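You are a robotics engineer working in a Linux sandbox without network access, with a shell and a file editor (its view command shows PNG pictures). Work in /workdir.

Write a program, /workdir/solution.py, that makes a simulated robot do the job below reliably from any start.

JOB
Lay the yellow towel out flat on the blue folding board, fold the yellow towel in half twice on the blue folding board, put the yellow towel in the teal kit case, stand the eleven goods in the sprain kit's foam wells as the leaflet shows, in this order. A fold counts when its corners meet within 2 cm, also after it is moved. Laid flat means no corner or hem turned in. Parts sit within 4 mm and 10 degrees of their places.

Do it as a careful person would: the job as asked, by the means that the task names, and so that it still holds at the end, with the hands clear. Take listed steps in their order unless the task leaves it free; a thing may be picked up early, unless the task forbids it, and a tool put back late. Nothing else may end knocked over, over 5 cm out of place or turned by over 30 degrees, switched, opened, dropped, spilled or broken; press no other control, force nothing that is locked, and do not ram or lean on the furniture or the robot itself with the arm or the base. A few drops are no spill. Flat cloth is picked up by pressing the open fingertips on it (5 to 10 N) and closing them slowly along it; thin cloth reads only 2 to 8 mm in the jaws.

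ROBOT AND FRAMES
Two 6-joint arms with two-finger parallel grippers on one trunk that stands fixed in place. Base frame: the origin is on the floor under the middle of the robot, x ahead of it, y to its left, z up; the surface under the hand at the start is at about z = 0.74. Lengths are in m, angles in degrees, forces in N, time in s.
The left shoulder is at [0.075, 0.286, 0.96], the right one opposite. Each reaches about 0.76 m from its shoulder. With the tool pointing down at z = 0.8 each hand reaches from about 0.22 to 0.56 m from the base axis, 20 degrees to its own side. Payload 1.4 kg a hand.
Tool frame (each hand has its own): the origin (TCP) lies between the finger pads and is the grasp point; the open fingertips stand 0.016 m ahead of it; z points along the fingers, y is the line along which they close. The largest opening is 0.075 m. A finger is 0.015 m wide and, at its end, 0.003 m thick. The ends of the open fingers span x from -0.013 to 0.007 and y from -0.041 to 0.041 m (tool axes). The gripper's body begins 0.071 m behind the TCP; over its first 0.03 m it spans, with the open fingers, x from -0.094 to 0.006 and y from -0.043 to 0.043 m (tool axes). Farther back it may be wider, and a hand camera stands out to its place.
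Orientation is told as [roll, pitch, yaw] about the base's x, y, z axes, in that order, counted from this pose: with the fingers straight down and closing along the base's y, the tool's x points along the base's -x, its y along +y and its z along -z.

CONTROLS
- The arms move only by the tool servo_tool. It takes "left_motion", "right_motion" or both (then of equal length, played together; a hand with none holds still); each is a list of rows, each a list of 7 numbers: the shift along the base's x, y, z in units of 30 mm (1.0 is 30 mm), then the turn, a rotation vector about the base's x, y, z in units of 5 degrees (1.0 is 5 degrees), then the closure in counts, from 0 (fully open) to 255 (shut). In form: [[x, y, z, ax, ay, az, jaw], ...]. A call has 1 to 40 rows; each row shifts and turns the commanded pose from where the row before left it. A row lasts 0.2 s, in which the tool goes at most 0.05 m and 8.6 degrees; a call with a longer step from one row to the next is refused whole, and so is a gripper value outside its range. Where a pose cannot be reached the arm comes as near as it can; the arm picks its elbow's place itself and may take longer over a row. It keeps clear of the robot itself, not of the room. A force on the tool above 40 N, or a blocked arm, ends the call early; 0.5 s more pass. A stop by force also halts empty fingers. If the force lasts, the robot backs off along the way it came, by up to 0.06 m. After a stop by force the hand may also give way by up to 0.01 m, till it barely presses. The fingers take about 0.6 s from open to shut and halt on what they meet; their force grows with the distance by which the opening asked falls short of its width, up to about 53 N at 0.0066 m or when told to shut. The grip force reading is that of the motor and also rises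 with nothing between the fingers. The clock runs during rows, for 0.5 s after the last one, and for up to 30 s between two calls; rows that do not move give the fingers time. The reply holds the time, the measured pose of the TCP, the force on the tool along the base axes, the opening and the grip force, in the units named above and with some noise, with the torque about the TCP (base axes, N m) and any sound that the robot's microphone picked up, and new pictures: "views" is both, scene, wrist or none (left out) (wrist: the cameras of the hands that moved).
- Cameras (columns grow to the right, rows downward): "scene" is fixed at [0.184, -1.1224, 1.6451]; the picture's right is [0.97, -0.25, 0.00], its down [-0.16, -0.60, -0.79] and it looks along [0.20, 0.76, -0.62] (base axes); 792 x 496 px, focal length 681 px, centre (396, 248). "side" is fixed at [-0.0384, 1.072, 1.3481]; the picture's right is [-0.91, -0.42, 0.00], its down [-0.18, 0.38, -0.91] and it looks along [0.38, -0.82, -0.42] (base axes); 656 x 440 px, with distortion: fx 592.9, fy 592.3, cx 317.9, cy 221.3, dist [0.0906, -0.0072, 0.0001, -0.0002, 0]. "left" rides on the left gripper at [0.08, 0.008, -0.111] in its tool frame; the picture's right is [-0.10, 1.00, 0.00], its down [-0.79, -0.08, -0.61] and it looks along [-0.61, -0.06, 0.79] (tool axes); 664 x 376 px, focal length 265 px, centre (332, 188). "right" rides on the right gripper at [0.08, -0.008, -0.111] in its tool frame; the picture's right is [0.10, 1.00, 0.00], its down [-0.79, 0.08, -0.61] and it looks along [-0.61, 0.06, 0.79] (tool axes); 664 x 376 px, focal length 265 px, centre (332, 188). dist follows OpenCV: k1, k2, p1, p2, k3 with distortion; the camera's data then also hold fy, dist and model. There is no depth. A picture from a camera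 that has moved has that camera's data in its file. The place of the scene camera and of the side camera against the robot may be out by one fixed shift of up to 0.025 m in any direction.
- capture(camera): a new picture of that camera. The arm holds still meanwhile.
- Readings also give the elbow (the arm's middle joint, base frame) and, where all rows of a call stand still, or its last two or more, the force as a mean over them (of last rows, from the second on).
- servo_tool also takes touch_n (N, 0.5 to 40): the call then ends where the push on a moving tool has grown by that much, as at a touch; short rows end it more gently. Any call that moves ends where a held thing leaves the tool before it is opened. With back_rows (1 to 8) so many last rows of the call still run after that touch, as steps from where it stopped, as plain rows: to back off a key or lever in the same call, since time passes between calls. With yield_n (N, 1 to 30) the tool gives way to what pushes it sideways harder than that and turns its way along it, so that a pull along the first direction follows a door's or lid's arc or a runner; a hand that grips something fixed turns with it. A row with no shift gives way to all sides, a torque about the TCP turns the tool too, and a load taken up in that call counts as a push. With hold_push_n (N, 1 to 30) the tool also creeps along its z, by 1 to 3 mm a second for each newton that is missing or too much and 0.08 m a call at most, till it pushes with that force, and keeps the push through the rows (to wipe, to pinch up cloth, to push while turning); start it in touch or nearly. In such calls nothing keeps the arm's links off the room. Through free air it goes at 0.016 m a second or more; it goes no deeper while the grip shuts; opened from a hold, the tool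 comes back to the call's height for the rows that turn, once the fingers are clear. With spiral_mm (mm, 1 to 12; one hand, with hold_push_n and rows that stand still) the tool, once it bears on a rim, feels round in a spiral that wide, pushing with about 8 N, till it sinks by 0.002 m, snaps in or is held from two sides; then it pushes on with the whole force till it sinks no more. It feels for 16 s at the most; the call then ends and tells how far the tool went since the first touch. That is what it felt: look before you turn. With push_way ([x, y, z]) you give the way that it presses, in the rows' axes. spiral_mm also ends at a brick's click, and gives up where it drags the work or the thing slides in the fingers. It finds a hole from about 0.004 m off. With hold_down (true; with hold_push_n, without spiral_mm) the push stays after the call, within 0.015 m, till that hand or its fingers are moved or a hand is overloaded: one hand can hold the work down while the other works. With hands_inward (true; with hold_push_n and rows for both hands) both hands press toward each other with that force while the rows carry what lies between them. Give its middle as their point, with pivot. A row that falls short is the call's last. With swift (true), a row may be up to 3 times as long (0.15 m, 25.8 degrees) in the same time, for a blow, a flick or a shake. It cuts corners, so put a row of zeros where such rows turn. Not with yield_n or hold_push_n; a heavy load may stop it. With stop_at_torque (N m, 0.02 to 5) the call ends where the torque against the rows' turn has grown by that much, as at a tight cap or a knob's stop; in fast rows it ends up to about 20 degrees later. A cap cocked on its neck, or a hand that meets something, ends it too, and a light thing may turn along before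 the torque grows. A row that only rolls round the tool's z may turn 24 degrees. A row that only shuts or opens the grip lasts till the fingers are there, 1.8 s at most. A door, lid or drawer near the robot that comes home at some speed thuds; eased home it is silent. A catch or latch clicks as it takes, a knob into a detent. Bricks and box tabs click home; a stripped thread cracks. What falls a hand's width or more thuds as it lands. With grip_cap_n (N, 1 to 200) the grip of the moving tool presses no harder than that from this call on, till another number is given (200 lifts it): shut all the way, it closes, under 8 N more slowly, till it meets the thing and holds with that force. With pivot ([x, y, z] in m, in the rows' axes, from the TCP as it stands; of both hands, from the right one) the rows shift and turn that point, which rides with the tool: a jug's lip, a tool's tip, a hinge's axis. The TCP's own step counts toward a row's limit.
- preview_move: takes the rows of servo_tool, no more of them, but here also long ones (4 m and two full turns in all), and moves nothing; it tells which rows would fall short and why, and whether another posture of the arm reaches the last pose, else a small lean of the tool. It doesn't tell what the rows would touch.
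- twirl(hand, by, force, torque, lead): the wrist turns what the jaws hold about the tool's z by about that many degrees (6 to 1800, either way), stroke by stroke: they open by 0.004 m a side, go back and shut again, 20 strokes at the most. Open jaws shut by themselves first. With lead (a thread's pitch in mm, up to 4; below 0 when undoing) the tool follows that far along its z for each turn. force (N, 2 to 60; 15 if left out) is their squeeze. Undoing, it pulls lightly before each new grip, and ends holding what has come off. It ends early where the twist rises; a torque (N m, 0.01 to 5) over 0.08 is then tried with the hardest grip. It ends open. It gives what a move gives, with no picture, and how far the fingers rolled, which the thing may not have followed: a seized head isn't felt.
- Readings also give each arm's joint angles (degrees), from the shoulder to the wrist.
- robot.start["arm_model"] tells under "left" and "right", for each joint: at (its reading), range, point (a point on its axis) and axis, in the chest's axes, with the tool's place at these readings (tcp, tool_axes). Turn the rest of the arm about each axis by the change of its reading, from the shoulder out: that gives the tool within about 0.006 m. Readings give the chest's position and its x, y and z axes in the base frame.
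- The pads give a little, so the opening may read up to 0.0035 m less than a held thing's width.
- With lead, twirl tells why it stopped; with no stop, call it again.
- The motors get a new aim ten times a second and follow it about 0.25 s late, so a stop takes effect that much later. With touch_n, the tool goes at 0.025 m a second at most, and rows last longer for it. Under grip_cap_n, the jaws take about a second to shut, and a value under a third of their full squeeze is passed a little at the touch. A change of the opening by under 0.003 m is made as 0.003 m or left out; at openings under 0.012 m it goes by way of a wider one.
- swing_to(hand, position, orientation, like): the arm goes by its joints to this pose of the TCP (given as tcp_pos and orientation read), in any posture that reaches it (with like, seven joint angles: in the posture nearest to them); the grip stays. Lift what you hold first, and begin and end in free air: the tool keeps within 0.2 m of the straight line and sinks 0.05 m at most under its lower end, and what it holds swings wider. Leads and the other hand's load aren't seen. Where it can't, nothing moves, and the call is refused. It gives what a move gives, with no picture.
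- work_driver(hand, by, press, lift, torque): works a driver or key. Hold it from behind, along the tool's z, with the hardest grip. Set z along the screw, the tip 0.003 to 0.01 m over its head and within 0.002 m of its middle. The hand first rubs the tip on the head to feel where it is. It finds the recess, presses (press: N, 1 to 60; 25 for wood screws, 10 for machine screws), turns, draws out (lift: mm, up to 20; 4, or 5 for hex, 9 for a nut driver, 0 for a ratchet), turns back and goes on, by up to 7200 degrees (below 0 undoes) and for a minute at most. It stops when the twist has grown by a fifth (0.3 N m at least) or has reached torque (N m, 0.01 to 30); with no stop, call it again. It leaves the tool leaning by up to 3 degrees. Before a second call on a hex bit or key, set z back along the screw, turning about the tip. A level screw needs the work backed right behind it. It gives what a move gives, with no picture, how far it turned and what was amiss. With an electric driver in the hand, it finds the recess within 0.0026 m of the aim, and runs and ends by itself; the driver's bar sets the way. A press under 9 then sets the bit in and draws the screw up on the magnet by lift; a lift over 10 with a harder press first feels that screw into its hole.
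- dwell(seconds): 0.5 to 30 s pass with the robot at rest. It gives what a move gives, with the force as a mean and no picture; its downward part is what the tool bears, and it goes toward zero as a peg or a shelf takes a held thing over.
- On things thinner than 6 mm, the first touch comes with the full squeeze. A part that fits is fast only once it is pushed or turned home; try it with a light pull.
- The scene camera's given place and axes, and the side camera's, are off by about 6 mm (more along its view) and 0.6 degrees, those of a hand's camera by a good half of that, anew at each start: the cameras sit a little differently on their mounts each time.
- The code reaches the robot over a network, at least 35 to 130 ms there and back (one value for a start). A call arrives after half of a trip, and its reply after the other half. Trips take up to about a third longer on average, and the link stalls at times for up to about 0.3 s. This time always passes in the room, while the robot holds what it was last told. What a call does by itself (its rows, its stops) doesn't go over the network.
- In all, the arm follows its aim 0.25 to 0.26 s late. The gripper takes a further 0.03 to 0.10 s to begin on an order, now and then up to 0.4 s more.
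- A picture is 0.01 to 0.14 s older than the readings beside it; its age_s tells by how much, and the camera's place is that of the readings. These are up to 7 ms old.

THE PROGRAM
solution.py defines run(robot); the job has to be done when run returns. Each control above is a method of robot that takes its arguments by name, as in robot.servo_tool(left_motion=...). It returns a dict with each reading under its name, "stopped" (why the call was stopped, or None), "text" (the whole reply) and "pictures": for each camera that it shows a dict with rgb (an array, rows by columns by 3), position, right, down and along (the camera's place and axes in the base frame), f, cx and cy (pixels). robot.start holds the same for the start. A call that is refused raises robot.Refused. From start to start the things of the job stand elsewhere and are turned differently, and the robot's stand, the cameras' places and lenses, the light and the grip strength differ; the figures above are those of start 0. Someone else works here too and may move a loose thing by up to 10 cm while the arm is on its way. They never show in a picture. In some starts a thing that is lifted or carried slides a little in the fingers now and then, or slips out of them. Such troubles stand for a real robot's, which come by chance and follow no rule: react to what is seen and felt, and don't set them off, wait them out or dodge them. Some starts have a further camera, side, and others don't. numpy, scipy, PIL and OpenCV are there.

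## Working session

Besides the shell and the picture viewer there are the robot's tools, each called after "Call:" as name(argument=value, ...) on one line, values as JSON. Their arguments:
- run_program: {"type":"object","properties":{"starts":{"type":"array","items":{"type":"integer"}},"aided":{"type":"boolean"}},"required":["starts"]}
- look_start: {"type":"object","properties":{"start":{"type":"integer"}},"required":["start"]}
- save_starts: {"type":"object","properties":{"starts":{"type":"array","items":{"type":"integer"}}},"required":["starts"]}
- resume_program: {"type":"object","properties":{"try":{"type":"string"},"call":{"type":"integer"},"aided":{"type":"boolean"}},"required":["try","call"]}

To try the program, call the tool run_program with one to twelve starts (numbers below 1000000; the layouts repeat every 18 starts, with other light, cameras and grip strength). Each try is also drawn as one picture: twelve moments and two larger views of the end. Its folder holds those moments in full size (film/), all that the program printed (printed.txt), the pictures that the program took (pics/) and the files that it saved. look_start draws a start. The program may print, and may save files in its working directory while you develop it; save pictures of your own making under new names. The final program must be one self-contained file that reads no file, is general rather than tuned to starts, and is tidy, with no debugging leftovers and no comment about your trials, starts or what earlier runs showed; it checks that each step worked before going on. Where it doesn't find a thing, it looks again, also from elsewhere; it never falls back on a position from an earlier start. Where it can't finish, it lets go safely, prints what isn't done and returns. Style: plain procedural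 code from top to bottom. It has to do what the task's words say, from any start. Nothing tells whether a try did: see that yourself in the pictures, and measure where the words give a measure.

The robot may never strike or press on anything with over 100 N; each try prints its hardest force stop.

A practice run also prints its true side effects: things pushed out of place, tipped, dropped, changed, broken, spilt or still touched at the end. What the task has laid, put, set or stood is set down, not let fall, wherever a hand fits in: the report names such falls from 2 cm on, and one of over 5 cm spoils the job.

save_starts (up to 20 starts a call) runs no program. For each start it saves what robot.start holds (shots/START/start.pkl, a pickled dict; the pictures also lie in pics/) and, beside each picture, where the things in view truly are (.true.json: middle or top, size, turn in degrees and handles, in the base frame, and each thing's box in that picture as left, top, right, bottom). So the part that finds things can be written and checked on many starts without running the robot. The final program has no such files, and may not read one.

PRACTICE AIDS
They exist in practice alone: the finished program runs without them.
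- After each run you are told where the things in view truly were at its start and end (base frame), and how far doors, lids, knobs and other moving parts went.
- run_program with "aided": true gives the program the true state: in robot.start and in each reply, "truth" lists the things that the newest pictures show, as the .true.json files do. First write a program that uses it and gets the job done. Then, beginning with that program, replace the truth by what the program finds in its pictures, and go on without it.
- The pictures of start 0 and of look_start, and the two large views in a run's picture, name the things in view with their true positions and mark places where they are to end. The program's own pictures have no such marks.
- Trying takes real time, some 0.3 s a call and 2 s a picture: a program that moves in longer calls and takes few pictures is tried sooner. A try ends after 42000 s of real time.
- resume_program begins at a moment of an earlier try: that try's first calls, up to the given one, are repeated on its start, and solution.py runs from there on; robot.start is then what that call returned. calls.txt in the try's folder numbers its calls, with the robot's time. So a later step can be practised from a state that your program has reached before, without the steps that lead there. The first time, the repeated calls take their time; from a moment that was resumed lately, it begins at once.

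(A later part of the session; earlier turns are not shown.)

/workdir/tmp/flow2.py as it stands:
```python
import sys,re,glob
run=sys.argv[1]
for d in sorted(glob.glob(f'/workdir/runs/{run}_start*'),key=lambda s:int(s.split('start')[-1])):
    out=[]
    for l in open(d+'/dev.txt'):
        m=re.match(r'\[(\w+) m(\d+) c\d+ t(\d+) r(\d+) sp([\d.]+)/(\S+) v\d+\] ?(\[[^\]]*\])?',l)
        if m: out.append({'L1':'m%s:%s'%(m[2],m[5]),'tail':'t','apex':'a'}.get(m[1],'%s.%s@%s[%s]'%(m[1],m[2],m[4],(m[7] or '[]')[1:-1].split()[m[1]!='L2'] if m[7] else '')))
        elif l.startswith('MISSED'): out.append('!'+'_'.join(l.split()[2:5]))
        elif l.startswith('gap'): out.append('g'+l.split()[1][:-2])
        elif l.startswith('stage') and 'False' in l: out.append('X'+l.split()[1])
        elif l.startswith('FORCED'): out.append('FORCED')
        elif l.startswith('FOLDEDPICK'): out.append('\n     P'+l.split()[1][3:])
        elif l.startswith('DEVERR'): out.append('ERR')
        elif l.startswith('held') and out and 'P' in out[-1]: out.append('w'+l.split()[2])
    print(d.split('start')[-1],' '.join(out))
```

```bash
cd /workdir; cat src/e_towel.py
```

```text
# ------------------------------------------------------------------------------------ handling the towel

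BESIDE, PINCHED, TOWEL_TIME = 0.017, 0.031, 2600

# How to pick the towel up as it lies: toward which end, how far within it, how widely, and at an edge or from above.
PICKS = {"heap": ((0, 0), 0.028, 0.037, 0), "bundle": ((0, -0.4), 0.012, 0.037, 1), "folded": ((0.3, 0.3), 0.04, 0.03, 0)}


def cloth_grip(hand, point, inward, width, depth, layers, turns=(-10, 10), heading=None, other=None):
    """How to pinch the cloth at some depth within a point; the outer finger dips beside an edge of so many layers."""
    dip = np.arcsin((0.001 + 0.0025 * layers) / width) if layers else 0.0
    turns, sides, tilts = combinations(np.linspace(*turns, 9) * DEG, [1, -1], np.arange(-40, 60, 2.5) * DEG)
    headings = inward + turns + sides * np.pi / 2
    axes = rot_z(headings) @ rot_x(-sides * dip) @ attitude(0, tilts)
    middles = at_height(point + depth * direction(inward + turns), BOARD_Z + 0.003 * max(layers, 1))
    cost = 2 * turns ** 2 + (tilts - 8 * DEG) ** 2 + (0 if heading is None else 0.2 * wrap(headings - heading) ** 2)
    pose, cost = easiest(hand, middles, axes, cost, width, S.q[OTHER[hand]] if other is None else other)
    inner = np.sign(pose[1][:2, 1] @ direction(inward))
    return SimpleNamespace(pose=pose, cost=cost, width=width, layers=layers, pin=FINGERTIPS + [0, inner * width / 2, 0],
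                           inward=at_height(inner * pose[1][:2, 1], 0.0))


def corner_grips(choices):
    """How to pinch corners, each chosen with one of its two hems and a heading for the hand."""
    grips = {}
    for hand in sorted(choices, reverse=True):
        corner, hem, heading = choices[hand]
        other = OTHER[hand]
        if other in choices:
            posture = joints_for(other, grips[other].pose if grips else rest_pose(other))
        else:
            posture = S.q[other]
        inward = heading_of(corner.hems[hem]) + (np.pi / 2, -np.pi / 2)[hem]
        grips[hand] = cloth_grip(hand, corner.point + BESIDE * corner.hems[hem], inward, 0.039, 0.0125, 1,
                                 ((-45, 10), (-10, 45))[hem], heading, posture)
        grips[hand].corner = corner.point
    return grips


def cost_of(grips):
    return sum(grip.cost for grip in grips.values())


def holds_cloth(hand):
    return 0.001 < opening(hand) < 0.04


def hover(grips):
    for hand in sorted(grips):
        if not np.isfinite(cost_of(grips)) or not travel(hand, shifted(grips[hand].pose, 0.075 * UP), grips[hand].width):
            raise Missed("the cloth is out of reach")


def press_and_close(grips):
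    """Press the open fingertips on the cloth and close them slowly; notes in each grip where it took hold.

    At an edge the hand moves inward as it closes, so that the inner finger pins the cloth where it lies.
    """
    glide({hand: [shifted(grip.pose, 0.035 * UP), shifted(grip.pose, 0.001 * UP)] for hand, grip in grips.items()},
          [0.025, 0.015], {hand: grip.width for hand, grip in grips.items()}, free=False)
    if "out of reach" in S.reply["text"]:
        raise Missed("the cloth is out of reach")
    bear_down(grips, 6)
    paths, widths, pushes = {}, {}, {}
    for hand, grip in grips.items():
        grip.spot = (tool_pose(hand)[0] + tool_pose(hand)[1] @ grip.pin)[:2]
        widths[hand] = np.linspace(opening(hand), 0, int(grip.width / 0.0048))
        slides = (opening(hand) - np.maximum(widths[hand] - 0.003, 0.0035 * grip.layers)) / 2 * (grip.layers > 0)
        paths[hand] = S.q[hand] + np.outer(slides, turns_for(hand, grip.inward))
        pushes[hand] = 1.5 * grip.inward - 6 * UP
    if not follow(paths, widths, pushes=pushes, hold_push_n=7, push_way=[0, 0, -1]):
        work_jaws({hand: np.zeros(2) for hand in grips}, free=False)
    for hand, grip in grips.items():
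        grip.shut, grip.tip, grip.heading = tool_pose(hand), tip_of(hand), heading_now(hand)


def pinch(grips):
    """Take hold of the cloth and lift it a little; a hand that closes on nothing tries again farther in."""
    if not np.isfinite(cost_of(grips)):
        raise Missed("the cloth is out of reach")
    empty = grips
    for _ in range(3):
        press_and_close(empty)
        empty = {hand: grip for hand, grip in empty.items() if not holds_cloth(hand)}
        for grip in empty.values():
            grip.pose = shifted(grip.pose, 0.007 * grip.inward)
        if not empty:
            break
    else:
        raise Missed("the fingers closed on nothing")
    lifts = {}
    for hand, grip in grips.items():
        slack = 0.004 * unit(tip_of(OTHER[hand]) - tip_of(hand)) * (S.jaw[OTHER[hand]] == 0)
        lifts[hand] = [shifted(grip.shut, slack + at_height(0.6 * (grip.spot - grip.tip[:2]), 0.035))]
    carry_cloth(lifts, 0.015)


def carry_cloth(plans, stride):
    """Move the hands through their poses, making sure that they keep hold of the cloth."""
    done = pursue(paths_through(plans, stride))
    if not all(holds_cloth(hand) for hand in plans):
        raise Missed("the towel slipped")
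    if not done:
        raise Missed("the arm was stopped")


def pinch_corners(choices):
    """Pinch corners after a close look at them; gives the grips."""
    hover(corner_grips(choices))
    seen = {hand: corner_in(look(hand), choice[0]) for hand, choice in choices.items()}
    if any(seen[hand] is None and choices[hand][0].clean for hand in choices):
        raise Missed("the corner is not where it was")
    for hand, (corner, *_) in choices.items():
        if seen[hand]:
            corner.point, corner.hems = seen[hand].point, (seen[hand] if seen[hand].clean else corner).hems
    grips = corner_grips(choices)
    pinch(grips)
    return grips


def lead(ways, stride=0.03):
    """Lead the fingertips of one hand or both, with the cloth, through stops; gives their last poses."""
    plans = {}
    for hand, stops in ways.items():
        plans[hand], costs = zip(*[pose_for_tip(hand, *stop) for stop in stops])
        if not np.isfinite(costs).all():
            raise Missed("the towel's way is out of reach")
    carry_cloth(plans, stride)
    return {hand: poses[-1] for hand, poses in plans.items()}


def let_go(hands, sweep=(0, 0)):
    """Open the fingers and draw them off the cloth, sweeping its hem outward."""
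    away = at_height(sweep, 0.0)
    steps = np.array([(0, 0, 0.008), (0.05, 0.001, 0.016), (0.12, 0.002, 0.024), (0.2, 0.004, 0.032),
                      (0.3, 0.006, 0.04), (0.5, 0.006, 0.04), (0.75, 0.007, 0.04), (0.95, 0.012, 0.04),
                      (1, 0.028, 0.04), (0.9, 0.05, 0.04), (0.7, 0.075, 0.04), (0.6, 0.09, 0.04)])
    paths = {hand: [joints_for(hand, shifted(tool_pose(hand), share * away + (z + slant * width / 2) * UP))
                    for share, z, width in steps]
             for hand in hands for slant in [max(abs(np.sin(roll_now(hand))) - 0.1, 0)]}
    pursue(paths, {hand: np.clip(opening(hand), 0.004, 0.03) + steps[:, 2] for hand in hands})


def give_up_grips():
    """Set down on the board whatever the hands still hold of the towel."""
    tips = {hand: tip_of(hand) for hand in HANDS if S.jaw[hand] == 0 and holds_cloth(hand)}
    if not tips:
        return
    middle, plans = np.mean(list(tips.values()), 0), {}
    room = BOARD_HALF - (0.1 if middle[2] > BOARD_Z + 0.06 else 0.02)
    shift = np.clip(middle[:2], S.x[BOARD][:2] - room, S.x[BOARD][:2] + room) - middle[:2]
    for hand, tip in tips.items():
        stops = [pose_for_tip(hand, at_height(tip[:2] + shift, z), heading_now(hand)) for z in (tip[2], BOARD_Z + 0.025)]
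        plans[hand] = [pose if np.isfinite(cost) else tool_pose(hand) for pose, cost in stops]
    glide(plans, 0.025)
    let_go(tips)


def lay_out(ends, headings, way, length, drag, low=0.022, tilt=10 * DEG):
    """Let the cloth hang from the hands, then draw it along `way` over the board till they are at their ends."""
    ways = {}
    for hand, end in ends.items():
        stops = [(length + drag - 0.04, length + 0.03), (length + drag, length + 0.03),
                 (length + drag - 0.025, length), (0.045, low + 0.025), (0, low)]
        ways[hand] = [(at_height(end - back * direction(way), BOARD_Z + z), headings[hand], 0,
                       tilt if hand == "right" else 10 * DEG) for back, z in stops]
        first = 0.75 * tip_of(hand) + 0.25 * ways[hand][0][0]
        ways[hand].insert(0, (at_height(first, BOARD_Z + 0.55 * length), heading_now(hand)))
    return lead(ways, [0.03, 0.035, 0.015, 0.015, 0.025, 0.02])


# --------------------------------------------------------------------------------- laying the towel flat

def on_board(points, margin):
    return outside_box(to_frame(S.x[BOARD], points), BOARD_HALF).max() < margin


def near_right(depth):
    """Where the near right corner of a towel of this depth lies best for both arms."""
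    near, right = S.x[BOARD][:2] - BOARD_HALF
    return np.array([np.clip(0.266, near + 0.018, near + 2 * BOARD_HALF[0] - depth - 0.006),
                     np.clip(0.14, right + 0.02, right + 0.04)])


def lay_sheet(span, hem, headings):
    """Lay the towel, held beside the ends of a hem this long, from the near side of the board to the far side."""
    depth = TOWEL_SIDES[int(hem < TOWEL_SIDES.mean() - 0.004)]
    end = near_right(depth) + [depth - PINCHED, (TOWEL_SIDES.sum() - depth - span) / 2 + 0.01]
    settle(lay_out({"right": end, "left": end + [0, span - 0.006]}, headings, 0, depth - PINCHED, 0.04), 0.004)
    let_go(HANDS, (0.03, 0))


def pick_up(shape):
    """Pinch the towel with the left hand: a little way along a hem from a corner, or at the very end of a bundle."""
    middle, (toward, inset, width, layers) = shape.outline.mean(0), PICKS[S.lies]
    away, turn = shape.outline - middle, 30 if layers else 80
    scores = norm(away) + 0.02 * unit(away) @ direction(2.4 * S.picks) + away @ toward
    start = outermost(shape, scores)
    spots = [point + inset * unit(middle - point) for point in [start.point, *shape.outline[np.argsort(-scores)[::10]]]]
    if S.lies == "folded" or S.lies == "heap" and start.clean:
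        spots[:0] = [start.point + 0.07 * start.hems[i] + (inset - 0.004) * start.hems[1 - i]
                     for i in np.roll((0, 1), S.picks)]
    S.lies, S.picks = "heap", S.picks + 1
    for spot in spots + [middle]:
        local = to_frame(S.x[CASE], spot)
        if outside_box(local, CASE_HALF) > 0.035 or outside_box(local - BAY_MIDDLE, BAY_HALF) < -0.035:
            grips = {"left": cloth_grip("left", spot, heading_of(middle - spot), width, 0, layers, (-turn, turn), 0)}
            if np.isfinite(cost_of(grips)):
                hover(grips)
                seen = towel_shape(shape.views + [look("left")])
                if seen is None or seen.spread < 0.75 * shape.spread:
                    raise Missed("the towel has been moved")
                return pinch(grips)
    raise Missed("the towel is out of reach")


def draw_tail():
    """Draw the towel out over the board with the left hand so that a corner trails; gives a choice for pinching that."""
    line, length, height = near_right(0.2) + [0.085, 0.035], 0.335, 0.385
    for _ in range(2):
        park("right")
        lay_out({"left": line + [0, length]}, {"left": 0}, np.pi / 2, height, 0.06)
        held = tip_of("left")[:2]
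        shape = survey_towel("right", patch(line + [0, 0.04], 0.1), wanted=lambda points: points[:, 1] < line[1] + 0.14)
        tail = outermost(shape, norm(shape.outline - held))
        length = norm(tail.point - held) - 0.015
        height = length + 0.035
        if length < 0.235:
            S.lies = "bundle"
            raise Missed("the towel hangs too short")
        choice = min(({"right": (tail, hem, None)} for hem in (0, 1)), key=lambda each: cost_of(corner_grips(each)))
        if cost_of(corner_grips(choice)) < 3:
            break
    return choice


def unfurl(shape):
    """Get from a heap to two neighbouring corners: the one that trails, and the one that hangs lowest beside it."""
    pick_up(shape)
    span = norm(pinch_corners(draw_tail())["right"].spot - tip_of("left")[:2])
    end = near_right(0.2) + [0.02, 0.025]
    lay_out({"right": end, "left": end + [0, span - 0.004]}, {"right": 30 * DEG, "left": 0}, np.pi, 0.22, 0.05,
            0.016, 35 * DEG)
    let_go(["left"])
    shape = survey_towel("left", patch(end + [0.17, span / 2], 0.12), wanted=lambda points: points[:, 0] > end[0] + 0.1)
    apex = outermost(shape, shape.outline[:, 0])
    grip = pinch_corners({"left": (apex, 1, heading_of(apex.hems[1]) + np.pi)})["left"]
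    span = np.clip(norm(grip.spot - tip_of("right")[:2]), *TOWEL_SIDES - 0.05)
    lay_sheet(span, span + 0.035, {"right": 10 * DEG, "left": 90 * DEG})


def hems_of(shape):
    """The pairs of corners with a hem between them, and their flaws; of a well spread towel also the rough sides."""
    corners = [corner for corner in corners_of(shape) if corner.clean]
    hems = [(a, b, 0) for a, b in zip(corners, corners[1:] + corners[:1])
            if TOWEL_SIDES[0] - 0.035 < norm(a.point - b.point) < TOWEL_SIDES[1] + 0.012 and bulge(shape, a, b) < 0.025]
    for i in range(4 * int(shape.spread > 0.7)):
        ends = [four_corners(shape)[j] for j in (i - 1, i)]
        side, flaws = ends[1].point - ends[0].point, bulge(shape, *ends) / 0.02 + sum(not end.clean for end in ends)
        for end, along, hem in zip(ends, (unit(side), -unit(side)), (0, 1)):
            if not end.clean:
                end.point = end.point + along * np.clip(0.6 * (norm(side) - 0.23), 0, 0.035)
                end.hems[hem] = along
        if 0.19 < norm(side) < TOWEL_SIDES[1] + 0.02 and flaws < 4:
            hems.append((*ends, 2 + flaws))
    return hems


def best_hem(shape):
    """The hem that the hands can best take, as a choice of corner for each hand."""
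    best, choice = np.inf, None
    for a, b, flaws in hems_of(shape):
        for pair in ({"left": (a, 0), "right": (b, 1)}, {"left": (b, 1), "right": (a, 0)}):
            way = heading_of(pair["left"][0].point - pair["right"][0].point)
            if abs(wrap(way - np.pi / 2)) < 105 * DEG:
                pair = {hand: (*pair[hand], way) for hand in HANDS}
                cost = cost_of(corner_grips(pair)) + wrap(way - np.pi / 2) ** 2 + flaws
                if cost < best:
                    best, choice = cost, pair
    return choice


def spread_out(shape):
    """Bring the towel nearer to lying flat: lay it anew by one of its hems if one shows, else unfurl it."""
    choice = best_hem(shape) if shape.spread > 0.6 and S.relaid < (5 if shape.spread > 0.93 else 3) else None
    S.relaid = S.relaid + 1 if choice else 0
    if choice:
        left, right = map(pinch_corners(choice).get, HANDS)
        lay_sheet(norm(left.spot - right.spot), norm(left.corner - right.corner), dict.fromkeys(HANDS, np.pi / 2))
    else:
        unfurl(shape)
    return patch(near_right(0.285) + 0.14, 0.15)


def near_corners(corners):
    way = heading_of(corners[3].point - corners[0].point)
    return {"right": (corners[0], 1, way), "left": (corners[3], 0, way)}


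def ready_to_fold(shape):
    """Whether the towel lies flat, on the board, and where the hands can fold it."""
    corners = four_corners(shape)
    points = np.array([corner.point for corner in corners])
    far_end = at_height(points[1] + [-PINCHED, BESIDE], BOARD_Z + 0.014)
    return (lies_flat(shape) and on_board(points, 0.007) and abs(heading_of(points[1] - points[0])) < 20 * DEG
            and cost_of(corner_grips(near_corners(corners))) < 3 and pose_for_tip("right", far_end, np.pi / 2)[1] < 2)


# ------------------------------------------------------------------------------------- folding the towel

def bow(grips, goals, layers, offsets, shares, heights):
    """Lead pinched corners along part of the bow over to their goals; gives the hands' last poses."""
    way = heading_of(sum(goals[hand].point - grip.corner for hand, grip in grips.items()))
    starts = {hand: grip.spot for hand, grip in grips.items()}
    ends = {hand: from_frame(np.r_[goals[hand].point, way],
                             to_frame(np.r_[grip.corner, way], grip.spot) * [-1, 1] + offsets[hand])
            for hand, grip in grips.items()}
    if len(grips) == 2:
        excess = max(norm(ends["left"] - ends["right"]) - norm(starts["left"] - starts["right"]) + 0.003, 0)
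        for hand in HANDS:
            starts[hand] = starts[hand] - SIDE[hand] * 0.004 * direction(way + np.pi / 2)
            ends[hand] = ends[hand] - SIDE[hand] * excess / 2 * direction(way + np.pi / 2)
    high = np.mean([norm(ends[hand] - starts[hand]) for hand in grips]) / 2 + 0.007 * layers - 0.009
    ways = {}
    for hand, grip in grips.items():
        turn = np.clip(2 * wrap(way - np.pi / 2 - grip.heading, np.pi), -0.4, 0.4)
        ways[hand] = [(at_height(starts[hand] + share * (ends[hand] - starts[hand]),
                                 BOARD_Z + max(height * high, 0.016 + 0.009 * layers)), grip.heading + share * turn)
                      for share, height in zip(shares, heights)]
    return lead(ways, 0.02)


def follow_goals(goals, way, layers, sideways):
    """Move goals to where the hands' cameras see those corners now: along the way, and some of them sideways too."""
    for hand, goal in goals.items():
        frame = np.r_[goal.point, way]
        shift = to_frame(frame, (corner_in(look(hand), goal, layers, 0.035) or goal).point) * [1, hand in sideways]
        goal.point = from_frame(frame, shift * (0.75 if norm(shift) < 0.008 else 1))


def flip(grips, goals, layers, offsets):
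    """Carry the pinched corners over and lay them on their goals, each with an offset onward and to the left."""
    way = heading_of(sum(goals[hand].point - grip.corner for hand, grip in grips.items()))
    bow(grips, goals, layers, offsets, (0.15, 0.32, 0.52), (0.55, 0.85, 1))
    follow_goals(goals, way, layers, ["left"])
    poses = bow(grips, goals, layers, offsets, (0.7, 0.87, 0.96, 1), (0.88, 0.58, 0.36, 0))
    if layers > 1:
        follow_goals(goals, way, layers, [])
        poses = bow(grips, goals, layers, offsets, [1], [0])
    settle(poses, 0.002)
    carry_cloth({hand: [shifted(pose, -0.011 * UP)] for hand, pose in poses.items()}, 0.006)
    let_go(grips, (0.035 * layers - 0.005) * direction(way))


def first_fold(shape):
    """Fold the near hem onto the far one, with a hand beside each corner."""
    corners = four_corners(shape)
    sides = sides_of(corners)
    S.size = TOWEL_SIDES if sides[0] + sides[2] < sides[1] + sides[3] else TOWEL_SIDES[::-1]
    flip(pinch_corners(near_corners(corners)), {"right": corners[1], "left": corners[2]}, 1,
         {"right": (-0.0125, 0.0125), "left": (-0.001, 0.0115)})
    S.covered = {1: corners[1].point - [0.007, 0.004], 2: corners[2].point + [0.004, -0.001]}
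    return patch(shape.outline.mean(0) + [0.07, 0], (0.08, 0.16))


def pinch_right_side(shape, beside, layers, width):
    """Pinch all layers on the right side, some way from the far corner; gives the towel's shape and the grip."""
    for close_look in (True, False):
        far = np.r_[outer_corner(shape, 1).point, long_way(shape)]
        local = to_frame(far, shape.outline)
        edge = from_frame(far, (local[np.abs(local[:, 1] - beside) < 0.012, 0].min(initial=0.02), beside))
        grip = cloth_grip("left", edge, far[2], width, width / 2 - 0.001 - 0.001 * layers, layers)
        if close_look:
            hover({"left": grip})
            before, shape = shape, towel_shape(shape.views + [look("left")], layers)
            if shape is None or shape.spread < 0.8 * before.spread:
                raise Missed("the towel has been moved")
    grip.corner = far[:2]
    pinch({"left": grip})
    if opening("left") < 0.0058:
        carry_cloth({"left": [shifted(grip.shut, at_height(grip.spot - grip.tip[:2], 0.008))]}, 0.015)
        let_go(["left"], -0.06 * grip.inward)
        raise Missed("the fingers did not take all layers")
    return shape, grip


def second_fold(shape):
    """Fold the strip's right end onto its left end."""
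    shape, grip = pinch_right_side(shape, 0.052, 2, 0.052)
    goal = outer_corner(shape, 2)
    flip({"left": grip}, {"left": goal}, 2, {"left": (-0.007, -0.002)})
    S.covered = {2: from_frame(np.r_[goal.point, goal.axis], (-0.002, -0.008))}
    return patch(shape.outline.mean(0) + [0, 0.07], 0.085)


def put_in_case(shape):
    """Take the folded towel by the middle of its crease and draw it over the rim into the case's bay."""
    find_case("right")
    park("right")
    shape, grip = pinch_right_side(shape, S.size[0] / 4, 4, 0.058)
    lying = np.r_[shape.outline.mean(0), long_way(shape) - np.pi / 2]
    spot = to_frame(lying, grip.spot) - [0, 0.012]
    for stops in ([(0.2, 0.045)], [(0.13, 0.06), (0.07, 0.055), (0.02, 0.04), (0, 0.028)]):
        look("scene")
        bay = np.r_[from_frame(S.x[CASE], BAY_MIDDLE), S.x[CASE][2]]
        lead({"left": [(at_height(from_frame(bay, spot + [0, back]), BOARD_Z + z), grip.heading + bay[2] - lying[2])
                       for back, z in stops]}, 0.017)
    let_go(["left"], -0.015 * direction(bay[2] + np.pi / 2))
    return patch(bay[:2], 0.1)


def has_reached(stage, shape):
    """Whether the towel lies flat (0), folded once (1), folded twice (2), or so folded in the case (3)."""
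    if stage < 1:
        return stage < 0 or ready_to_fold(shape)
    layers, corners, gap = ((2, (2, 1), 0.019), (4, [2], 0.018), (4, [2], 0.0165))[stage - 1]
    in_bay = outside_box(to_frame(S.x[CASE], shape.outline) - BAY_MIDDLE, BAY_HALF).max() < 0.003
    return (folded_as(shape, S.size / [2, layers / 2], 0.022) and not rumpled(shape, layers)
            and (in_bay if stage == 3 else on_board(shape.outline, 0.015))
            and all(corner_gap(shape, index, layers) < gap + S.leeway for index in corners))


def pack_towel():
    """Look at the towel and take the next step with it, starting over where a step has gone wrong."""
    S.picks, S.relaid, S.lies, S.covered, S.leeway = 1, 0, "heap", {}, 0.0
    stages, layers, points, begun = [-1], 1, patch(near_right(0.285) + 0.14, 0.15), S.reply["clock"]
    while S.reply["clock"] - begun < TOWEL_TIME:
        park("right")
        shape = survey_towel("left", points, layers)
        hoped = [stages[-1] + 1] + [stages[-1]] * (len(set(stages[-3:])) > 1) + [-1]
        stage = next(each for each in hoped if has_reached(each, shape))
        if stage == 3:
            return
        if stage < 0 and layers > 1:
            S.lies, S.leeway = "folded", S.leeway + 0.0007
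        stages.append(stage)
        S.covered = {}
        try:
            points = (spread_out, first_fold, second_fold, put_in_case)[stage + 1](shape)
            layers = (1, 2, 4, 4)[stage + 1]
        except Missed:
            give_up_grips()
            points, layers = patch(shape.outline.mean(0), 0.14), (1, 1, 2, 4)[stage + 1]
    raise Stuck("the towel does not come to lie neatly")
```

```bash
cd /workdir; cat src/d_cloth_sight.py; python3 tmp/flow2.py 028 | cut -c1-260
```

```text
# -------------------------------------------------------------------------------------- seeing the towel

TOWEL_SIDES, MAP_STEP = np.array([0.278, 0.298]), 0.0015


def towel_shape(views, layers=1):
    """The towel's outline as points 2 mm apart, anticlockwise, and which of them were clearly seen."""
    grid = level_grid(S.x[BOARD] - [0, 0.1, 0], BOARD_HALF + [0.1, 0.2], MAP_STEP)
    towel, ground, sure = np.zeros((3,) + grid.shape[:2], bool)
    for view in views:
        free = np.zeros(grid.shape[:2], bool)
        for z in (BOARD_Z, BOARD_Z + min(0.007 * layers - 0.0035, 0.02)):
            uv = project(view, at_height(grid, z))
            seen, yellow = in_sight(view, uv), sample(view.yellow, uv) > 0.45
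            towel |= seen & yellow
            free |= seen & ~yellow & (sample(grow(view.blue | view.teal | view.pale, 2), uv) > 0.5)
        ground |= free
        sure |= free & (sight_error(view.pose[0], at_height(grid, BOARD_Z)) < 0.007)
    patches = ndimage.label(grow(grow(towel & ~ground, -2), 2))[0]
    sizes = np.bincount(patches.ravel(), minlength=2)[1:]
    if sizes.max() * MAP_STEP ** 2 < 0.02 * TOWEL_SIDES.prod():
        return None
    mask = ndimage.binary_fill_holes(towel & ~ground & grow(patches == sizes.argmax() + 1, 4))
    cells = max(cv2.findContours(mask.astype(np.uint8), cv2.RETR_EXTERNAL, cv2.CHAIN_APPROX_NONE)[0], key=len)[:, 0]
    line = ndimage.gaussian_filter1d(grid[cells[:, 1], cells[:, 0]], 1, axis=0, mode="wrap")
    run = np.r_[0, np.cumsum(norm(np.diff(line, axis=0)))]
    even = np.arange(0, run[-1], 0.002)
    clear = grow(sure, 3)[cells[:, 1], cells[:, 0]]
    return SimpleNamespace(outline=np.c_[np.interp(even, run, line[:, 0]), np.interp(even, run, line[:, 1])],
                           clear=np.interp(even, run, clear) > 0.5,
                           spread=mask.sum() * MAP_STEP ** 2 / TOWEL_SIDES.prod(), views=views)


def cross(a, b):
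    return a[..., 0] * b[..., 1] - a[..., 1] * b[..., 0]


def corner_at(shape, index):
    """The outline at an index as a corner: its point, its two hems, and whether it is a clean right angle."""
    tip, middles, hems, waves = shape.outline[index], [], [], []
    for side in (1, -1):
        points = np.take(shape.outline, index + side * np.arange(4, 21), 0, mode="wrap")
        middles.append(points.mean(0))
        hems.append(unit(points[9:].mean(0) - points[:8].mean(0)))
        waves.append(np.abs(cross(points - middles[-1], hems[-1])).max())
    meeting = middles[0] + hems[0] * cross(middles[1] - middles[0], hems[1]) / max(cross(*hems), 1e-3)
    sharp = norm(meeting - tip) < 0.008 and cross(*hems) > np.cos(20 * DEG)
    clean = sharp and max(waves) < 0.003 and np.take(shape.clear, index + np.arange(-12, 13), mode="wrap").all()
    return SimpleNamespace(point=meeting if sharp else tip, hems=hems, index=index, clean=clean)


def corners_of(shape):
    """Every clearly seen place where the outline bends sharply outward."""
    ahead, behind = (np.roll(shape.outline, count, 0) - shape.outline for count in (-10, 10))
    bend = np.pi - (heading_of(behind) - heading_of(ahead)) % (2 * np.pi)
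    peaks = (bend == ndimage.maximum_filter1d(bend, 21, mode="wrap")) & (bend > 35 * DEG) & shape.clear
    return [corner_at(shape, index) for index in np.flatnonzero(peaks)]


def outermost(shape, scores):
    """The corner of the outline that scores highest, clean ones being preferred."""
    best = np.where(shape.clear, scores, scores - 1).argmax()
    rivals = [c for c in corners_of(shape) if scores[c.index] > scores[best] - (0.025 if c.clean else 0.008)]
    return max(rivals, key=lambda c: scores[c.index] + 0.02 * c.clean, default=corner_at(shape, best))


def bulge(shape, a, b):
    """How far the outline strays from the straight line on its way from one corner to the next."""
    points = np.roll(shape.outline, -a.index, 0)[:(b.index - a.index) % len(shape.outline) + 1]
    return np.abs(cross(points - a.point, unit(b.point - a.point))).max()


def four_corners(shape):
    """The outline's near right, far right, far left and near left corners."""
    yaw = wrap(cv2.minAreaRect(shape.outline.astype(np.float32))[2] * DEG, np.pi / 2)
    return [outermost(shape, shape.outline @ direction(yaw + turn * DEG)) for turn in (-135, -45, 45, 135)]


def sides_of(corners):
    points = np.array([corner.point for corner in corners])
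    return norm(np.roll(points, -1, 0) - points)


def lies_flat(shape):
    corners = four_corners(shape)
    missing = min((np.tile(order, 2) - sides_of(corners) for order in (TOWEL_SIDES, TOWEL_SIDES[::-1])), key=norm)
    return (all(corner.clean for corner in corners) and missing.max() < 0.018 and shape.spread > 0.93
            and max(bulge(shape, corners[i - 1], corners[i]) for i in range(4)) < 0.012)


def long_way(shape):
    """The heading from the middle of the towel's right side to that of its left side."""
    corners = four_corners(shape)
    return heading_of(corners[2].point + corners[3].point - corners[0].point - corners[1].point)


def squared(shape, point, axis):
    """The corner near a point where the outermost hems of several layers would meet, given the heading of one."""
    frame = np.r_[point, axis]
    local = to_frame(frame, shape.outline[norm(shape.outline - point) < 0.025])
    return SimpleNamespace(point=from_frame(frame, local.max(0)), axis=axis)


def outer_corner(shape, index):
    """One of the four corners of a folded towel, taken round all its layers."""
    return squared(shape, four_corners(shape)[index].point, long_way(shape) + (index + 1) * np.pi / 2)


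def folded_as(shape, size, slack):
    """Whether the outline is a full rectangle that is about this deep and this long."""
    extent = np.ptp(to_frame(np.array([0, 0, long_way(shape) - np.pi / 2]), shape.outline), axis=0)
    return ((extent - size < slack).all() and (extent - size > -0.02).all()
            and shape.spread * TOWEL_SIDES.prod() > 0.8 * extent.prod())


def top_of(layers):
    return BOARD_Z + 0.006 * layers - 0.003


def rumpled(shape, layers):
    """Whether sharp shadows show well within a folded towel's outline."""
    frame = np.r_[shape.outline.mean(0), long_way(shape)]
    grid = from_frame(frame, level_grid((0, 0), np.ptp(to_frame(frame, shape.outline), axis=0) / 2 - 0.035, 0.002))
    for view in shape.views:
        uv = project(view, at_height(grid, top_of(layers)))
        light = cv2.GaussianBlur(np.log(sample(view.shade[..., :2].sum(2), uv)), (0, 0), 0.8)
        if ((np.hypot(*np.gradient(light)) > 0.05) & grow(in_sight(view, uv), -3)).sum() > 80:
            return True
    return False


def top_corner(view, corner, layers):
    """Where the top layer's hems meet, in the frame of a folded towel's outer corner; None if they do not show."""
    grid = level_grid((-0.035, -0.035), 0.05, 0.001)
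    uv = project(view, at_height(from_frame(np.r_[corner.point, corner.axis], grid), top_of(layers)))
    light = sample(view.shade[..., :2].sum(2), uv) * (sample(view.yellow, uv) > 0.5)
    light /= np.median(light[light > 0]) if light.any() else 1
    along, hems = np.arange(2, 35), np.zeros((2,) + light.shape, np.float32)
    for side in (0, 1):
        fall = np.clip(np.roll(light, 1, side) - np.roll(light, -1, side), -0.12, 0.12) * grow(in_sight(view, uv), -2)
        for slope in np.linspace(-0.3, 0.3, 9):
            line = np.zeros((71, 71), np.float32)
            line[35 + np.round(slope * along).astype(int), 35 - along] = 1 / len(along)
            hems[side] = np.maximum(hems[side], ndimage.correlate(fall, line.T if side else line, mode="constant"))
    meetings = grid[(hems.min(0) > 0.066) & (hems.sum(0) == ndimage.maximum_filter(hems.sum(0), 5))]
    return meetings[meetings.sum(1).argmin()] if len(meetings) else None


def survey_towel(hand, points, layers=1, wanted=None):
    """Look at some points, then from elsewhere until the wanted part of the towel's outline is clear."""
    views, tried = [], []
    for _ in range(6):
        views.append(look_at(hand, at_height(points, BOARD_Z), BOARD_Z + 0.13, tried))
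        shape = towel_shape(views, layers)
        if shape is None:
            points = patch(S.x[BOARD][:2] + [0, (0, -0.3, 0.15)[len(views) % 3]], 0.18)
            continue
        unclear = ~shape.clear & (wanted(shape.outline) if wanted else True)
        if unclear.sum() < 5:
            break
        points = np.vstack([shape.outline[unclear][::4] + 0.015 * direction(a * np.pi / 2) for a in range(4)])
    if shape is None:
        raise Stuck("the towel is not to be seen")
    return shape


def corner_in(view, corner, layers=1, within=0.03):
    """A corner as a picture shows it, or None where it shows none near its place."""
    shape = towel_shape([view], layers)
    found = [c for c in corners_of(shape) if norm(c.point - corner.point) < within] if shape else []
    seen = min(found, key=lambda c: norm(c.point - corner.point), default=None)
    return squared(shape, seen.point, corner.axis) if seen and layers > 1 else seen


def corner_gap(shape, index, layers):
    """How far apart a close look shows the layers at a corner; the lowest counts where it was seen before the fold."""
    corner, tried = outer_corner(shape, index), []
    for _ in range(3):
        view = look_at("left", at_height(patch(corner.point, 0.04), top_of(layers)), BOARD_Z + 0.085, tried)
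        corner = corner_in(view, corner, layers) or corner
        top = top_corner(view, corner, layers)
        if top is not None:
            lowest = to_frame(np.r_[corner.point, corner.axis], S.covered[index]) if index in S.covered else top
            return max(norm(top), norm(lowest), norm(lowest - top) - 0.004)
    return np.inf
65 m1:0.38 t a m4:0.98 L2.5@20[19] g7 g18 L4.6@25[15] g20 X2 X1 t a m9:0.93 m10:0.99 L2.11@64[12] g9 g11 L4.12@74[14] g15 bay.13@82[24] g22 X3 X2 t a m16:0.88 m17:0.99 L2.18@118[15] g10 g15 L4.19@124[13] g15 bay.20@129[17] g17
66 m1:0.33 t !hangs_too_short) m3:0.47 t a m6:0.78 m7:0.99 L2.8@35[10] g9 g7 L4.9@39[16] g14 bay.10@45[15] g13
67 m1:0.35 t !is_not_where m3:0.53 t a m6:0.79 m7:0.99 L2.8@35[11] g7 g13 L4.9@40[17] g20 X2 X1 !closed_on_nothing) m10:0.29 t !hangs_too_short) m12:0.28 t a m15:0.98 L2.16@91[17] g12 g17 !did_not_take L2.17@95[15] X2 g2 g6 L4.18@102[19] g27 X2 X1 t a m21:0.75
68 m1:0.45 t a m4:0.43 t a m7:0.93 m8:1.00 L2.9@44[13] g7 g12 L4.10@48[19] g16 bay.11@54[16] g15
69 m1:0.34 t a m4:0.92 m5:0.99 L2.6@23[9] g7 g16 L4.7@28[24] g19 X2 X1 t a m10:0.95 !is_out_of m11:0.97 m12:0.99 m13:0.99 L2.14@69[19] g11 g11 L4.15@77[28] X2 X1 t a m18:0.97 m19:0.99 L2.20@114[20] g13 g13 L4.21@120[13] g9 bay.22@125[12] g10
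70 m1:0.40 t a m4:0.68 m5:0.97 m6:1.00 L2.7@32[11] g7 g9 L4.8@37[16] g16 bay.9@42[14] g11
71 m1:0.37 t !hangs_too_short) m3:0.39 t a m6:0.79 m7:0.74 m8:0.99 L2.9@38[11] g12 g17 L4.10@43[18] g16 bay.11@48[18] g14
72 m1:0.34 t a m4:0.74 m5:0.82 m6:1.00 L2.7@29[11] g5 g7 L4.8@35[15] g10 bay.9@40[12] g9
73 m1:0.35 t a m4:0.88 m5:0.99 L2.6@26[11] g7 g9 L4.7@32[22] g10 bay.8@37[16] g13
74 m1:0.33 t a m4:0.96 L2.5@20[13] g15 g16 L4.6@25[23] g22 X2 X1 t !hangs_too_short) m8:0.31 t m10:0.59 t m12:0.53 t a m15:0.98 L2.16@95[9] g9 g10 L4.17@101[17] g15 bay.18@109[16] g15
75 m1:0.42 t a m4:0.96 m5:1.00 m6:0.99 L2.7@33[16] g9 g13 L4.8@38[14] g8 bay.9@45[14] g14
76 m1:0.43 t a m4:0.51 t !hangs_too_short) m6:0.30 t a m9:0.94 m10:0.89 m11:0.87 m12:0.99 L2.13@62[8] g7 g6 L4.14@75[17] g14 bay.15@85[19] g13
```

```bash
cd /workdir; cat tmp/q7.py; python3 tmp/q7.py 028
```

```text
import sys,re,glob,numpy as np
runs=sys.argv[1:]
f=lambda v:'(%s)'%','.join('%3d'%x for x in np.round(v))
def get(l): return np.array(eval(re.search(r'\[\[.*\]\]',l)[0]))
rows=[]
for run in runs:
  for d in sorted(glob.glob(f'/workdir/runs/{run}_start*'),key=lambda s:int(s.split('start')[-1])):
    try: L=[l.strip() for l in open(d+'/dev.txt')]
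    except: continue
    s=d.split('start')[-1]
    surveys=[(i,re.match(r'\[(\w+) m(\d+)',l)) for i,l in enumerate(L) if re.match(r'\[\w+ m\d+',l)]
    for k,(i,m) in enumerate(surveys):
        if m[1]!='L2' or '[[' not in L[i]: continue
        A=get(L[i]);o=np.argsort(A[:,1]);r=o[:2][np.argsort(A[o[:2],2])];l=o[2:][np.argsort(A[o[2:],2])]
        order=[l[0],l[1],r[1],r[0]]
        out=f'{run} {s:>3}.{m[2]:<2} F1 L{f((A[l[1]]-A[l[0]])[:2])} R{f((A[r[1]]-A[r[0]])[:2])}'
        row=dict(run=run,s=s,m=m[2],FL=(A[l[1]]-A[l[0]])[:2],FR=(A[r[1]]-A[r[0]])[:2],A=A[order])
        if k+1<len(surveys) and surveys[k+1][1][1]=='L4':
            B=get(L[surveys[k+1][0]]);row['B']=B[order]
            g=np.linalg.norm((B[:,None]-B)[...,:2],axis=-1).max()
            out+=' | F2 '+' '.join(f(B[j,:2]-B[l[0],:2]) for j in order[1:])+' g%2d'%g+' 2-3'+f(B[r[1],:2]-B[r[0],:2])
            if k+2<len(surveys) and surveys[k+2][1][1]=='bay':
                C=get(L[surveys[k+2][0]]);row['C']=C[order];g=np.linalg.norm((C[:,None]-C)[...,:2],axis=-1).max()
                v=[x.split()[1] for x in L[surveys[k+1][0]:surveys[k+2][0]] if x.startswith('carry')][:1]
                row['v']=v
                out+=' | bay%s '%''.join(v)+' '.join(f(C[j,:2]-C[l[0],:2]) for j in order[1:])+' g%2d'%g
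        print(out);rows.append(row)
import pickle;pickle.dump(rows,open('/workdir/tmp/q7.pkl','wb'))
028  65.5  F1 L( -2,  4) R(  5, 18) | F2 ( -1,  7) (  3, -4) ( -3, -8) g15 2-3(  6,  4)
028  65.11 F1 L( -3, 10) R(  1, 12) | F2 ( -3,  9) ( -7, 11) ( -1, -2) g14 2-3( -6, 13) | bay (  0, -5) ( -2, -3) (  9,-22) g23
028  65.18 F1 L( -5,  4) R(  7, 13) | F2 ( -2,  6) ( 10,  1) ( -1, -5) g13 2-3( 11,  6) | bay ( -3,  5) (  9, -5) ( -2,-12) g17
028  66.8  F1 L( -5,  7) R( -3, 10) | F2 ( -5,  7) ( -8,  8) ( -3, -7) g15 2-3( -5, 15) | bay ( -2,  2) ( -4,  3) ( -3,-12) g15
028  67.8  F1 L( -4,  5) R( -2, 11) | F2 ( -4,  4) (  1, 17) (  4,  2) g17 2-3( -3, 15)
028  67.16 F1 L( -1, 10) R( 13, 11)
028  67.17 F1 L( -1, 10) R( 13,  8) | F2 ( -2, 10) (-13, 14) (-15,  7) g19 2-3(  2,  7)
028  68.9  F1 L( -1,  7) R(  6, 12) | F2 ( -1,  7) (-12,  7) (-12, -8) g18 2-3(  0, 15) | bay (  2,  6) ( -5,  7) ( -7, -7) g15
028  69.6  F1 L( -5,  5) R( -3,  9) | F2 ( -5,  6) ( -2, 24) (  0,  9) g24 2-3( -2, 15)
028  69.14 F1 L(  5,  9) R( 15, 11) | F2 (  6,  9) (  1, 12) (-14,-11) g28 2-3( 15, 23)
028  69.20 F1 L( -7, 11) R( 13, 15) | F2 ( -7, 11) ( -8,  9) (-13,  3) g13 2-3(  5,  6) | bay ( -7,  9) ( -6,  6) ( -7, -3) g12
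028  70.7  F1 L( -7,  4) R(  7,  9) | F2 ( -3,  4) ( -1, 16) ( -3,  5) g16 2-3(  2, 11) | bay ( -4,  2) (  1, 14) (  4,  3) g14
028  71.9  F1 L( -1,  5) R( -4, 10) | F2 (  0,  6) ( -2, 10) (  1, -8) g18 2-3( -3, 18) | bay (  1,  3) ( -1,  7) (  4,-10) g17
028  72.7  F1 L( -7,  6) R(  5, 10) | F2 ( -7,  6) ( -4,  0) ( -8, -9) g15 2-3(  4,  9) | bay ( -5,  4) ( -3,  3) ( -4, -8) g12
028  73.6  F1 L( -4, 10) R(  2, 11) | F2 ( -3,  9) (-12, 19) (-13,  8) g22 2-3(  1, 11) | bay ( -5,  1) (-14,  7) ( -8, -5) g15
028  74.5  F1 L( -3, 13) R(  4,  7) | F2 ( -2, 13) ( -4, 22) ( -1, -1) g23 2-3( -3, 23)
028  74.16 F1 L( -1,  6) R( -1,  9) | F2 ( -2,  6) ( -3, 15) ( -3, -2) g17 2-3(  0, 17) | bay (  0,  2) (  1,  7) (  2, -9) g16
028  75.7  F1 L(-10, 10) R( -4, 15) | F2 (-10, 10) ( -8,  9) (-11,  7) g14 2-3(  3,  2) | bay ( -8,-10) ( -5,-10) ( -5,-13) g13
028  76.13 F1 L(  2,  8) R(  1,  7) | F2 (  4,  7) (  9, 14) (  5, -2) g16 2-3(  4, 16) | bay (  5,  4) ( 11, 16) ( 11,  2) g19
```

```bash
cd /workdir; cat towdev.py; grep -n "top h\|^gap\|^\[L4\|^\[bay" runs/028_start73/dev.txt runs/028_start76/dev.txt | cut -c1-220
```

```text
# dev wrappers for the towel: log every survey / pinch / miss with the truth. Logging never raises.
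import re,contextlib
LIMIT=[125*60]
@contextlib.contextmanager
def safe():
    try: yield
    except Exception: P('DEVERR',traceback.format_exc()[-300:].replace('\n',' '))
def slim(v): return dict(camera=v.camera,rgb=v.rgb.astype(np.uint8),pose=v.pose,f=v.f,centre=v.centre,hidden=v.hidden>0,located=getattr(v,'located',0),gain=(cv2.GaussianBlur(v.rgb,(0,0),.7)[100,300]+2)/v.shade[100,300])
def xygap():
    C=corners_true();D=norm((C[:,None]-C)[...,:2])*1000;return np.sort(D[np.triu_indices(4,1)]).round().astype(int)
def CT(): return ((corners_true()-[0,0,.746])*1000).round().astype(int).tolist()
def wrapper(name):
    def deco(f):
        old=globals()[name];globals()[name]=lambda *a,**k:f(old,*a,**k)
    return deco
DEV=SimpleNamespace(stage=-1,n=0,flip=None,mid=[])
@wrapper('survey_towel')
def _(old,hand,points,layers=1,wanted=None):
    if wanted is None and layers==1 and time.time()-S.robot.t0>LIMIT[0]: raise Stuck('dev time')
    shape=old(hand,points,layers,wanted)
    with safe():
        T=true_towel();NOTE[0]+=1;tag=('tail' if hand=='right' else 'apex') if wanted else 'bay' if layers==4 and shape.outline[:,1].mean()<S.x[BOARD][1]-.2 else 'L%d'%layers
        r=cv2.minAreaRect(shape.outline.astype(np.float32))
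        P('\n[%s m%d c%d t%d r%d sp%.2f/%s v%s]'%(tag,NOTE[0],S.robot.n,S.reply['clock'],(time.time()-S.robot.t0)/60,shape.spread,T['lies_open'],''.join(str(int(v.located)) for v in shape.views)),*((xygap()[[1,5]],CT(),np.round(r[1],3)) if layers>1 else ()))
        cv2.imwrite('m%02d.png'%NOTE[0],map_image(shape,[c.point for c in corners_of(shape) if c.clean],T,'%d.%d %s %s'%(start_no(),NOTE[0],tag,T['lies_open']))[...,::-1])
        if wanted is None:
            extra=[]
            if False:
                for i in (2,1)[:1+(layers==2)]:
                    c=four_corners(shape)[i].point
                    with safe(): extra.append(slim(look_at('left',at_height(patch(c,.04),BOARD_Z+.015),BOARD_Z+.085,[])))
            pickle.dump(dict(views=[slim(v) for v in shape.views],extra=extra,T=T,x=S.x,layers=layers,size=getattr(S,'size',None)),open('s%02d.pkl'%NOTE[0],'wb'));snapshot('snap%03d.pkl'%S.robot.n) if layers>1 or shape.spread>.94 else 0
    return shape
@wrapper('press_and_close')
def _(old,grips):
    old(grips)
    with safe(): P('close',*['%s %.1f t%d s%d,%d z%d'%(h[0],opening(h)*1000,np.arccos(-g.pose[1][2,2])/DEG,*to_frame(np.r_[g.spot,heading_of(g.inward)],g.tip)*1000,(g.tip[2]-BOARD_Z)*1000) for h,g in grips.items()])
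@wrapper('pinch')
def _(old,grips):
    with safe(): P('before',CT())
    old(grips)
    with safe(): S.robot.capture(camera='scene');P('after',CT());P('held',*['%s %.1f d%s'%(h[0],opening(h)*1000,np.sort((norm(corners_true()-tip_of(h))*1000).round().astype(int))[:2]) for h in grips])
@wrapper('give_up_grips')
def _(old):
    DEV.flip=None
    with safe():
        if sys.exc_info()[1]: P('MISSED',sys.exc_info()[1],(S.reply['stopped'] or '')[:70],re.findall(r'out of reach[^\n]*',S.reply['text'])[:1],[opening(h) for h in HANDS])
    old()
@wrapper('flip')
def _(old,grips,goals,layers,offset):
    with safe(): P('flip',layers,[(h[0],(g.corner*1000).round(),((g.spot-g.corner)*1000).round(),(goals[h].point*1000).round()) for h,g in grips.items()])
    DEV.flip=goals;DEV.mid=[];old(grips,goals,layers,offset)
@wrapper('let_go')
def _(old,hands,sweep=(0,0)):
    if DEV.flip:
        with safe(): S.robot.capture(camera='scene')
        with safe(): P('end',[(h[0],(tip_of(h)*1000).round(),(DEV.flip[h].point*1000).round()) for h in hands if h in DEV.flip],CT())
        P('mid',DEV.mid);DEV.flip=None
    old(hands,sweep)
@wrapper('corner_in')
def _(old,view,corner,layers=1,within=.03):
    r=old(view,corner,layers,within)
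    with safe():
        if DEV.flip: DEV.mid.append((view.camera[0],r and (r.point*1000).round().tolist(),CT()))
    return r
@wrapper('top_corner')
def _(old,view,corner,layers):
    r=old(view,corner,layers)
    with safe():
        DEV.n+=1;pickle.dump(dict(view=slim(view),T=true_towel(),x=S.x,point=corner.point,axis=corner.axis,layers=layers,top=r),open('h%02d.pkl'%DEV.n,'wb'))
        C=corners_true();C=C[np.argsort(norm(C[:,:2]-corner.point))[:layers]];C=to_frame(np.r_[corner.point,corner.axis],C[np.argsort(C[:,2])])
        P('top h%d'%DEV.n,None if r is None else (r*1000).round(),'true %d'%(norm(C[:,None]-C).max()*1000),(C*1000).round().astype(int).tolist())
    return r
@wrapper('corner_gap')
def _(old,shape,index,layers):
    r=old(shape,index,layers);P('gap %.1f'%(r*1000));return r
@wrapper('has_reached')
def _(old,stage,shape):
    r=old(stage,shape)
    with safe():
        if stage>0: P('stage',stage,bool(r))
    if stage==3 and r and DEV.__dict__.get('force',0)>0: DEV.force-=1;P('FORCED');return False
    return r
@wrapper('look')
def _(old,camera):
    DEV.view=old(camera);return DEV.view
runs/028_start73/dev.txt:38:top h1 [0. 0.] true 10 [[6, -9], [1, 1]]
runs/028_start73/dev.txt:39:gap 7.6
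runs/028_start73/dev.txt:40:top h2 [-8.  1.] true 11 [[2, -3], [-10, -2]]
runs/028_start73/dev.txt:41:gap 9.0
runs/028_start73/dev.txt:51:[L4 m7 c114 t271 r32 sp0.23/0.27 v11] [10 22] [[569, 351, 23], [570, 362, 18], [579, 352, 8], [582, 343, 7]] [0.14  0.148]
runs/028_start73/dev.txt:53:top h3 [ -3. -10.] true 22 [[10, -16], [7, -7], [-3, 2], [-3, -9]]
runs/028_start73/dev.txt:54:gap 10.4
runs/028_start73/dev.txt:61:[bay m8 c133 t311 r37 sp0.22/0.26 v1] [ 7 16] [[387, -45, 20], [381, -33, 15], [390, -39, 10], [395, -40, 5]] [0.144 0.133]
runs/028_start73/dev.txt:63:top h4 [ -7. -12.] true 15 [[2, -9], [-3, -7], [-11, 0], [-7, -13]]
runs/028_start73/dev.txt:64:gap 13.9
runs/028_start76/dev.txt:75:top h1 [0. 1.] true 8 [[-6, -6], [-4, 2]]
runs/028_start76/dev.txt:76:gap 7.9
runs/028_start76/dev.txt:77:top h2 [-4. -2.] true 7 [[1, -7], [-7, -7]]
runs/028_start76/dev.txt:78:gap 6.8
runs/028_start76/dev.txt:88:[L4 m14 c227 t525 r75 sp0.25/0.28 v11] [ 8 17] [[570, 372, 9], [566, 365, 4], [571, 363, 20], [575, 379, 15]] [0.144 0.15 ]
runs/028_start76/dev.txt:90:top h3 [  0. -14.] true 16 [[-6, -14], [-3, -7], [2, 0], [-1, -16]]
runs/028_start76/dev.txt:91:gap 14.7
runs/028_start76/dev.txt:98:[bay m15 c248 t567 r85 sp0.25/0.27 v11] [ 6 19] [[372, -15, 6], [367, -19, 1], [378, -17, 16], [378, -3, 11]] [0.143 0.153]
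runs/028_start76/dev.txt:100:top h4 [ -1. -13.] true 19 [[-13, -15], [-8, -11], [-2, 1], [-2, -13]]
runs/028_start76/dev.txt:101:gap 13.0
```

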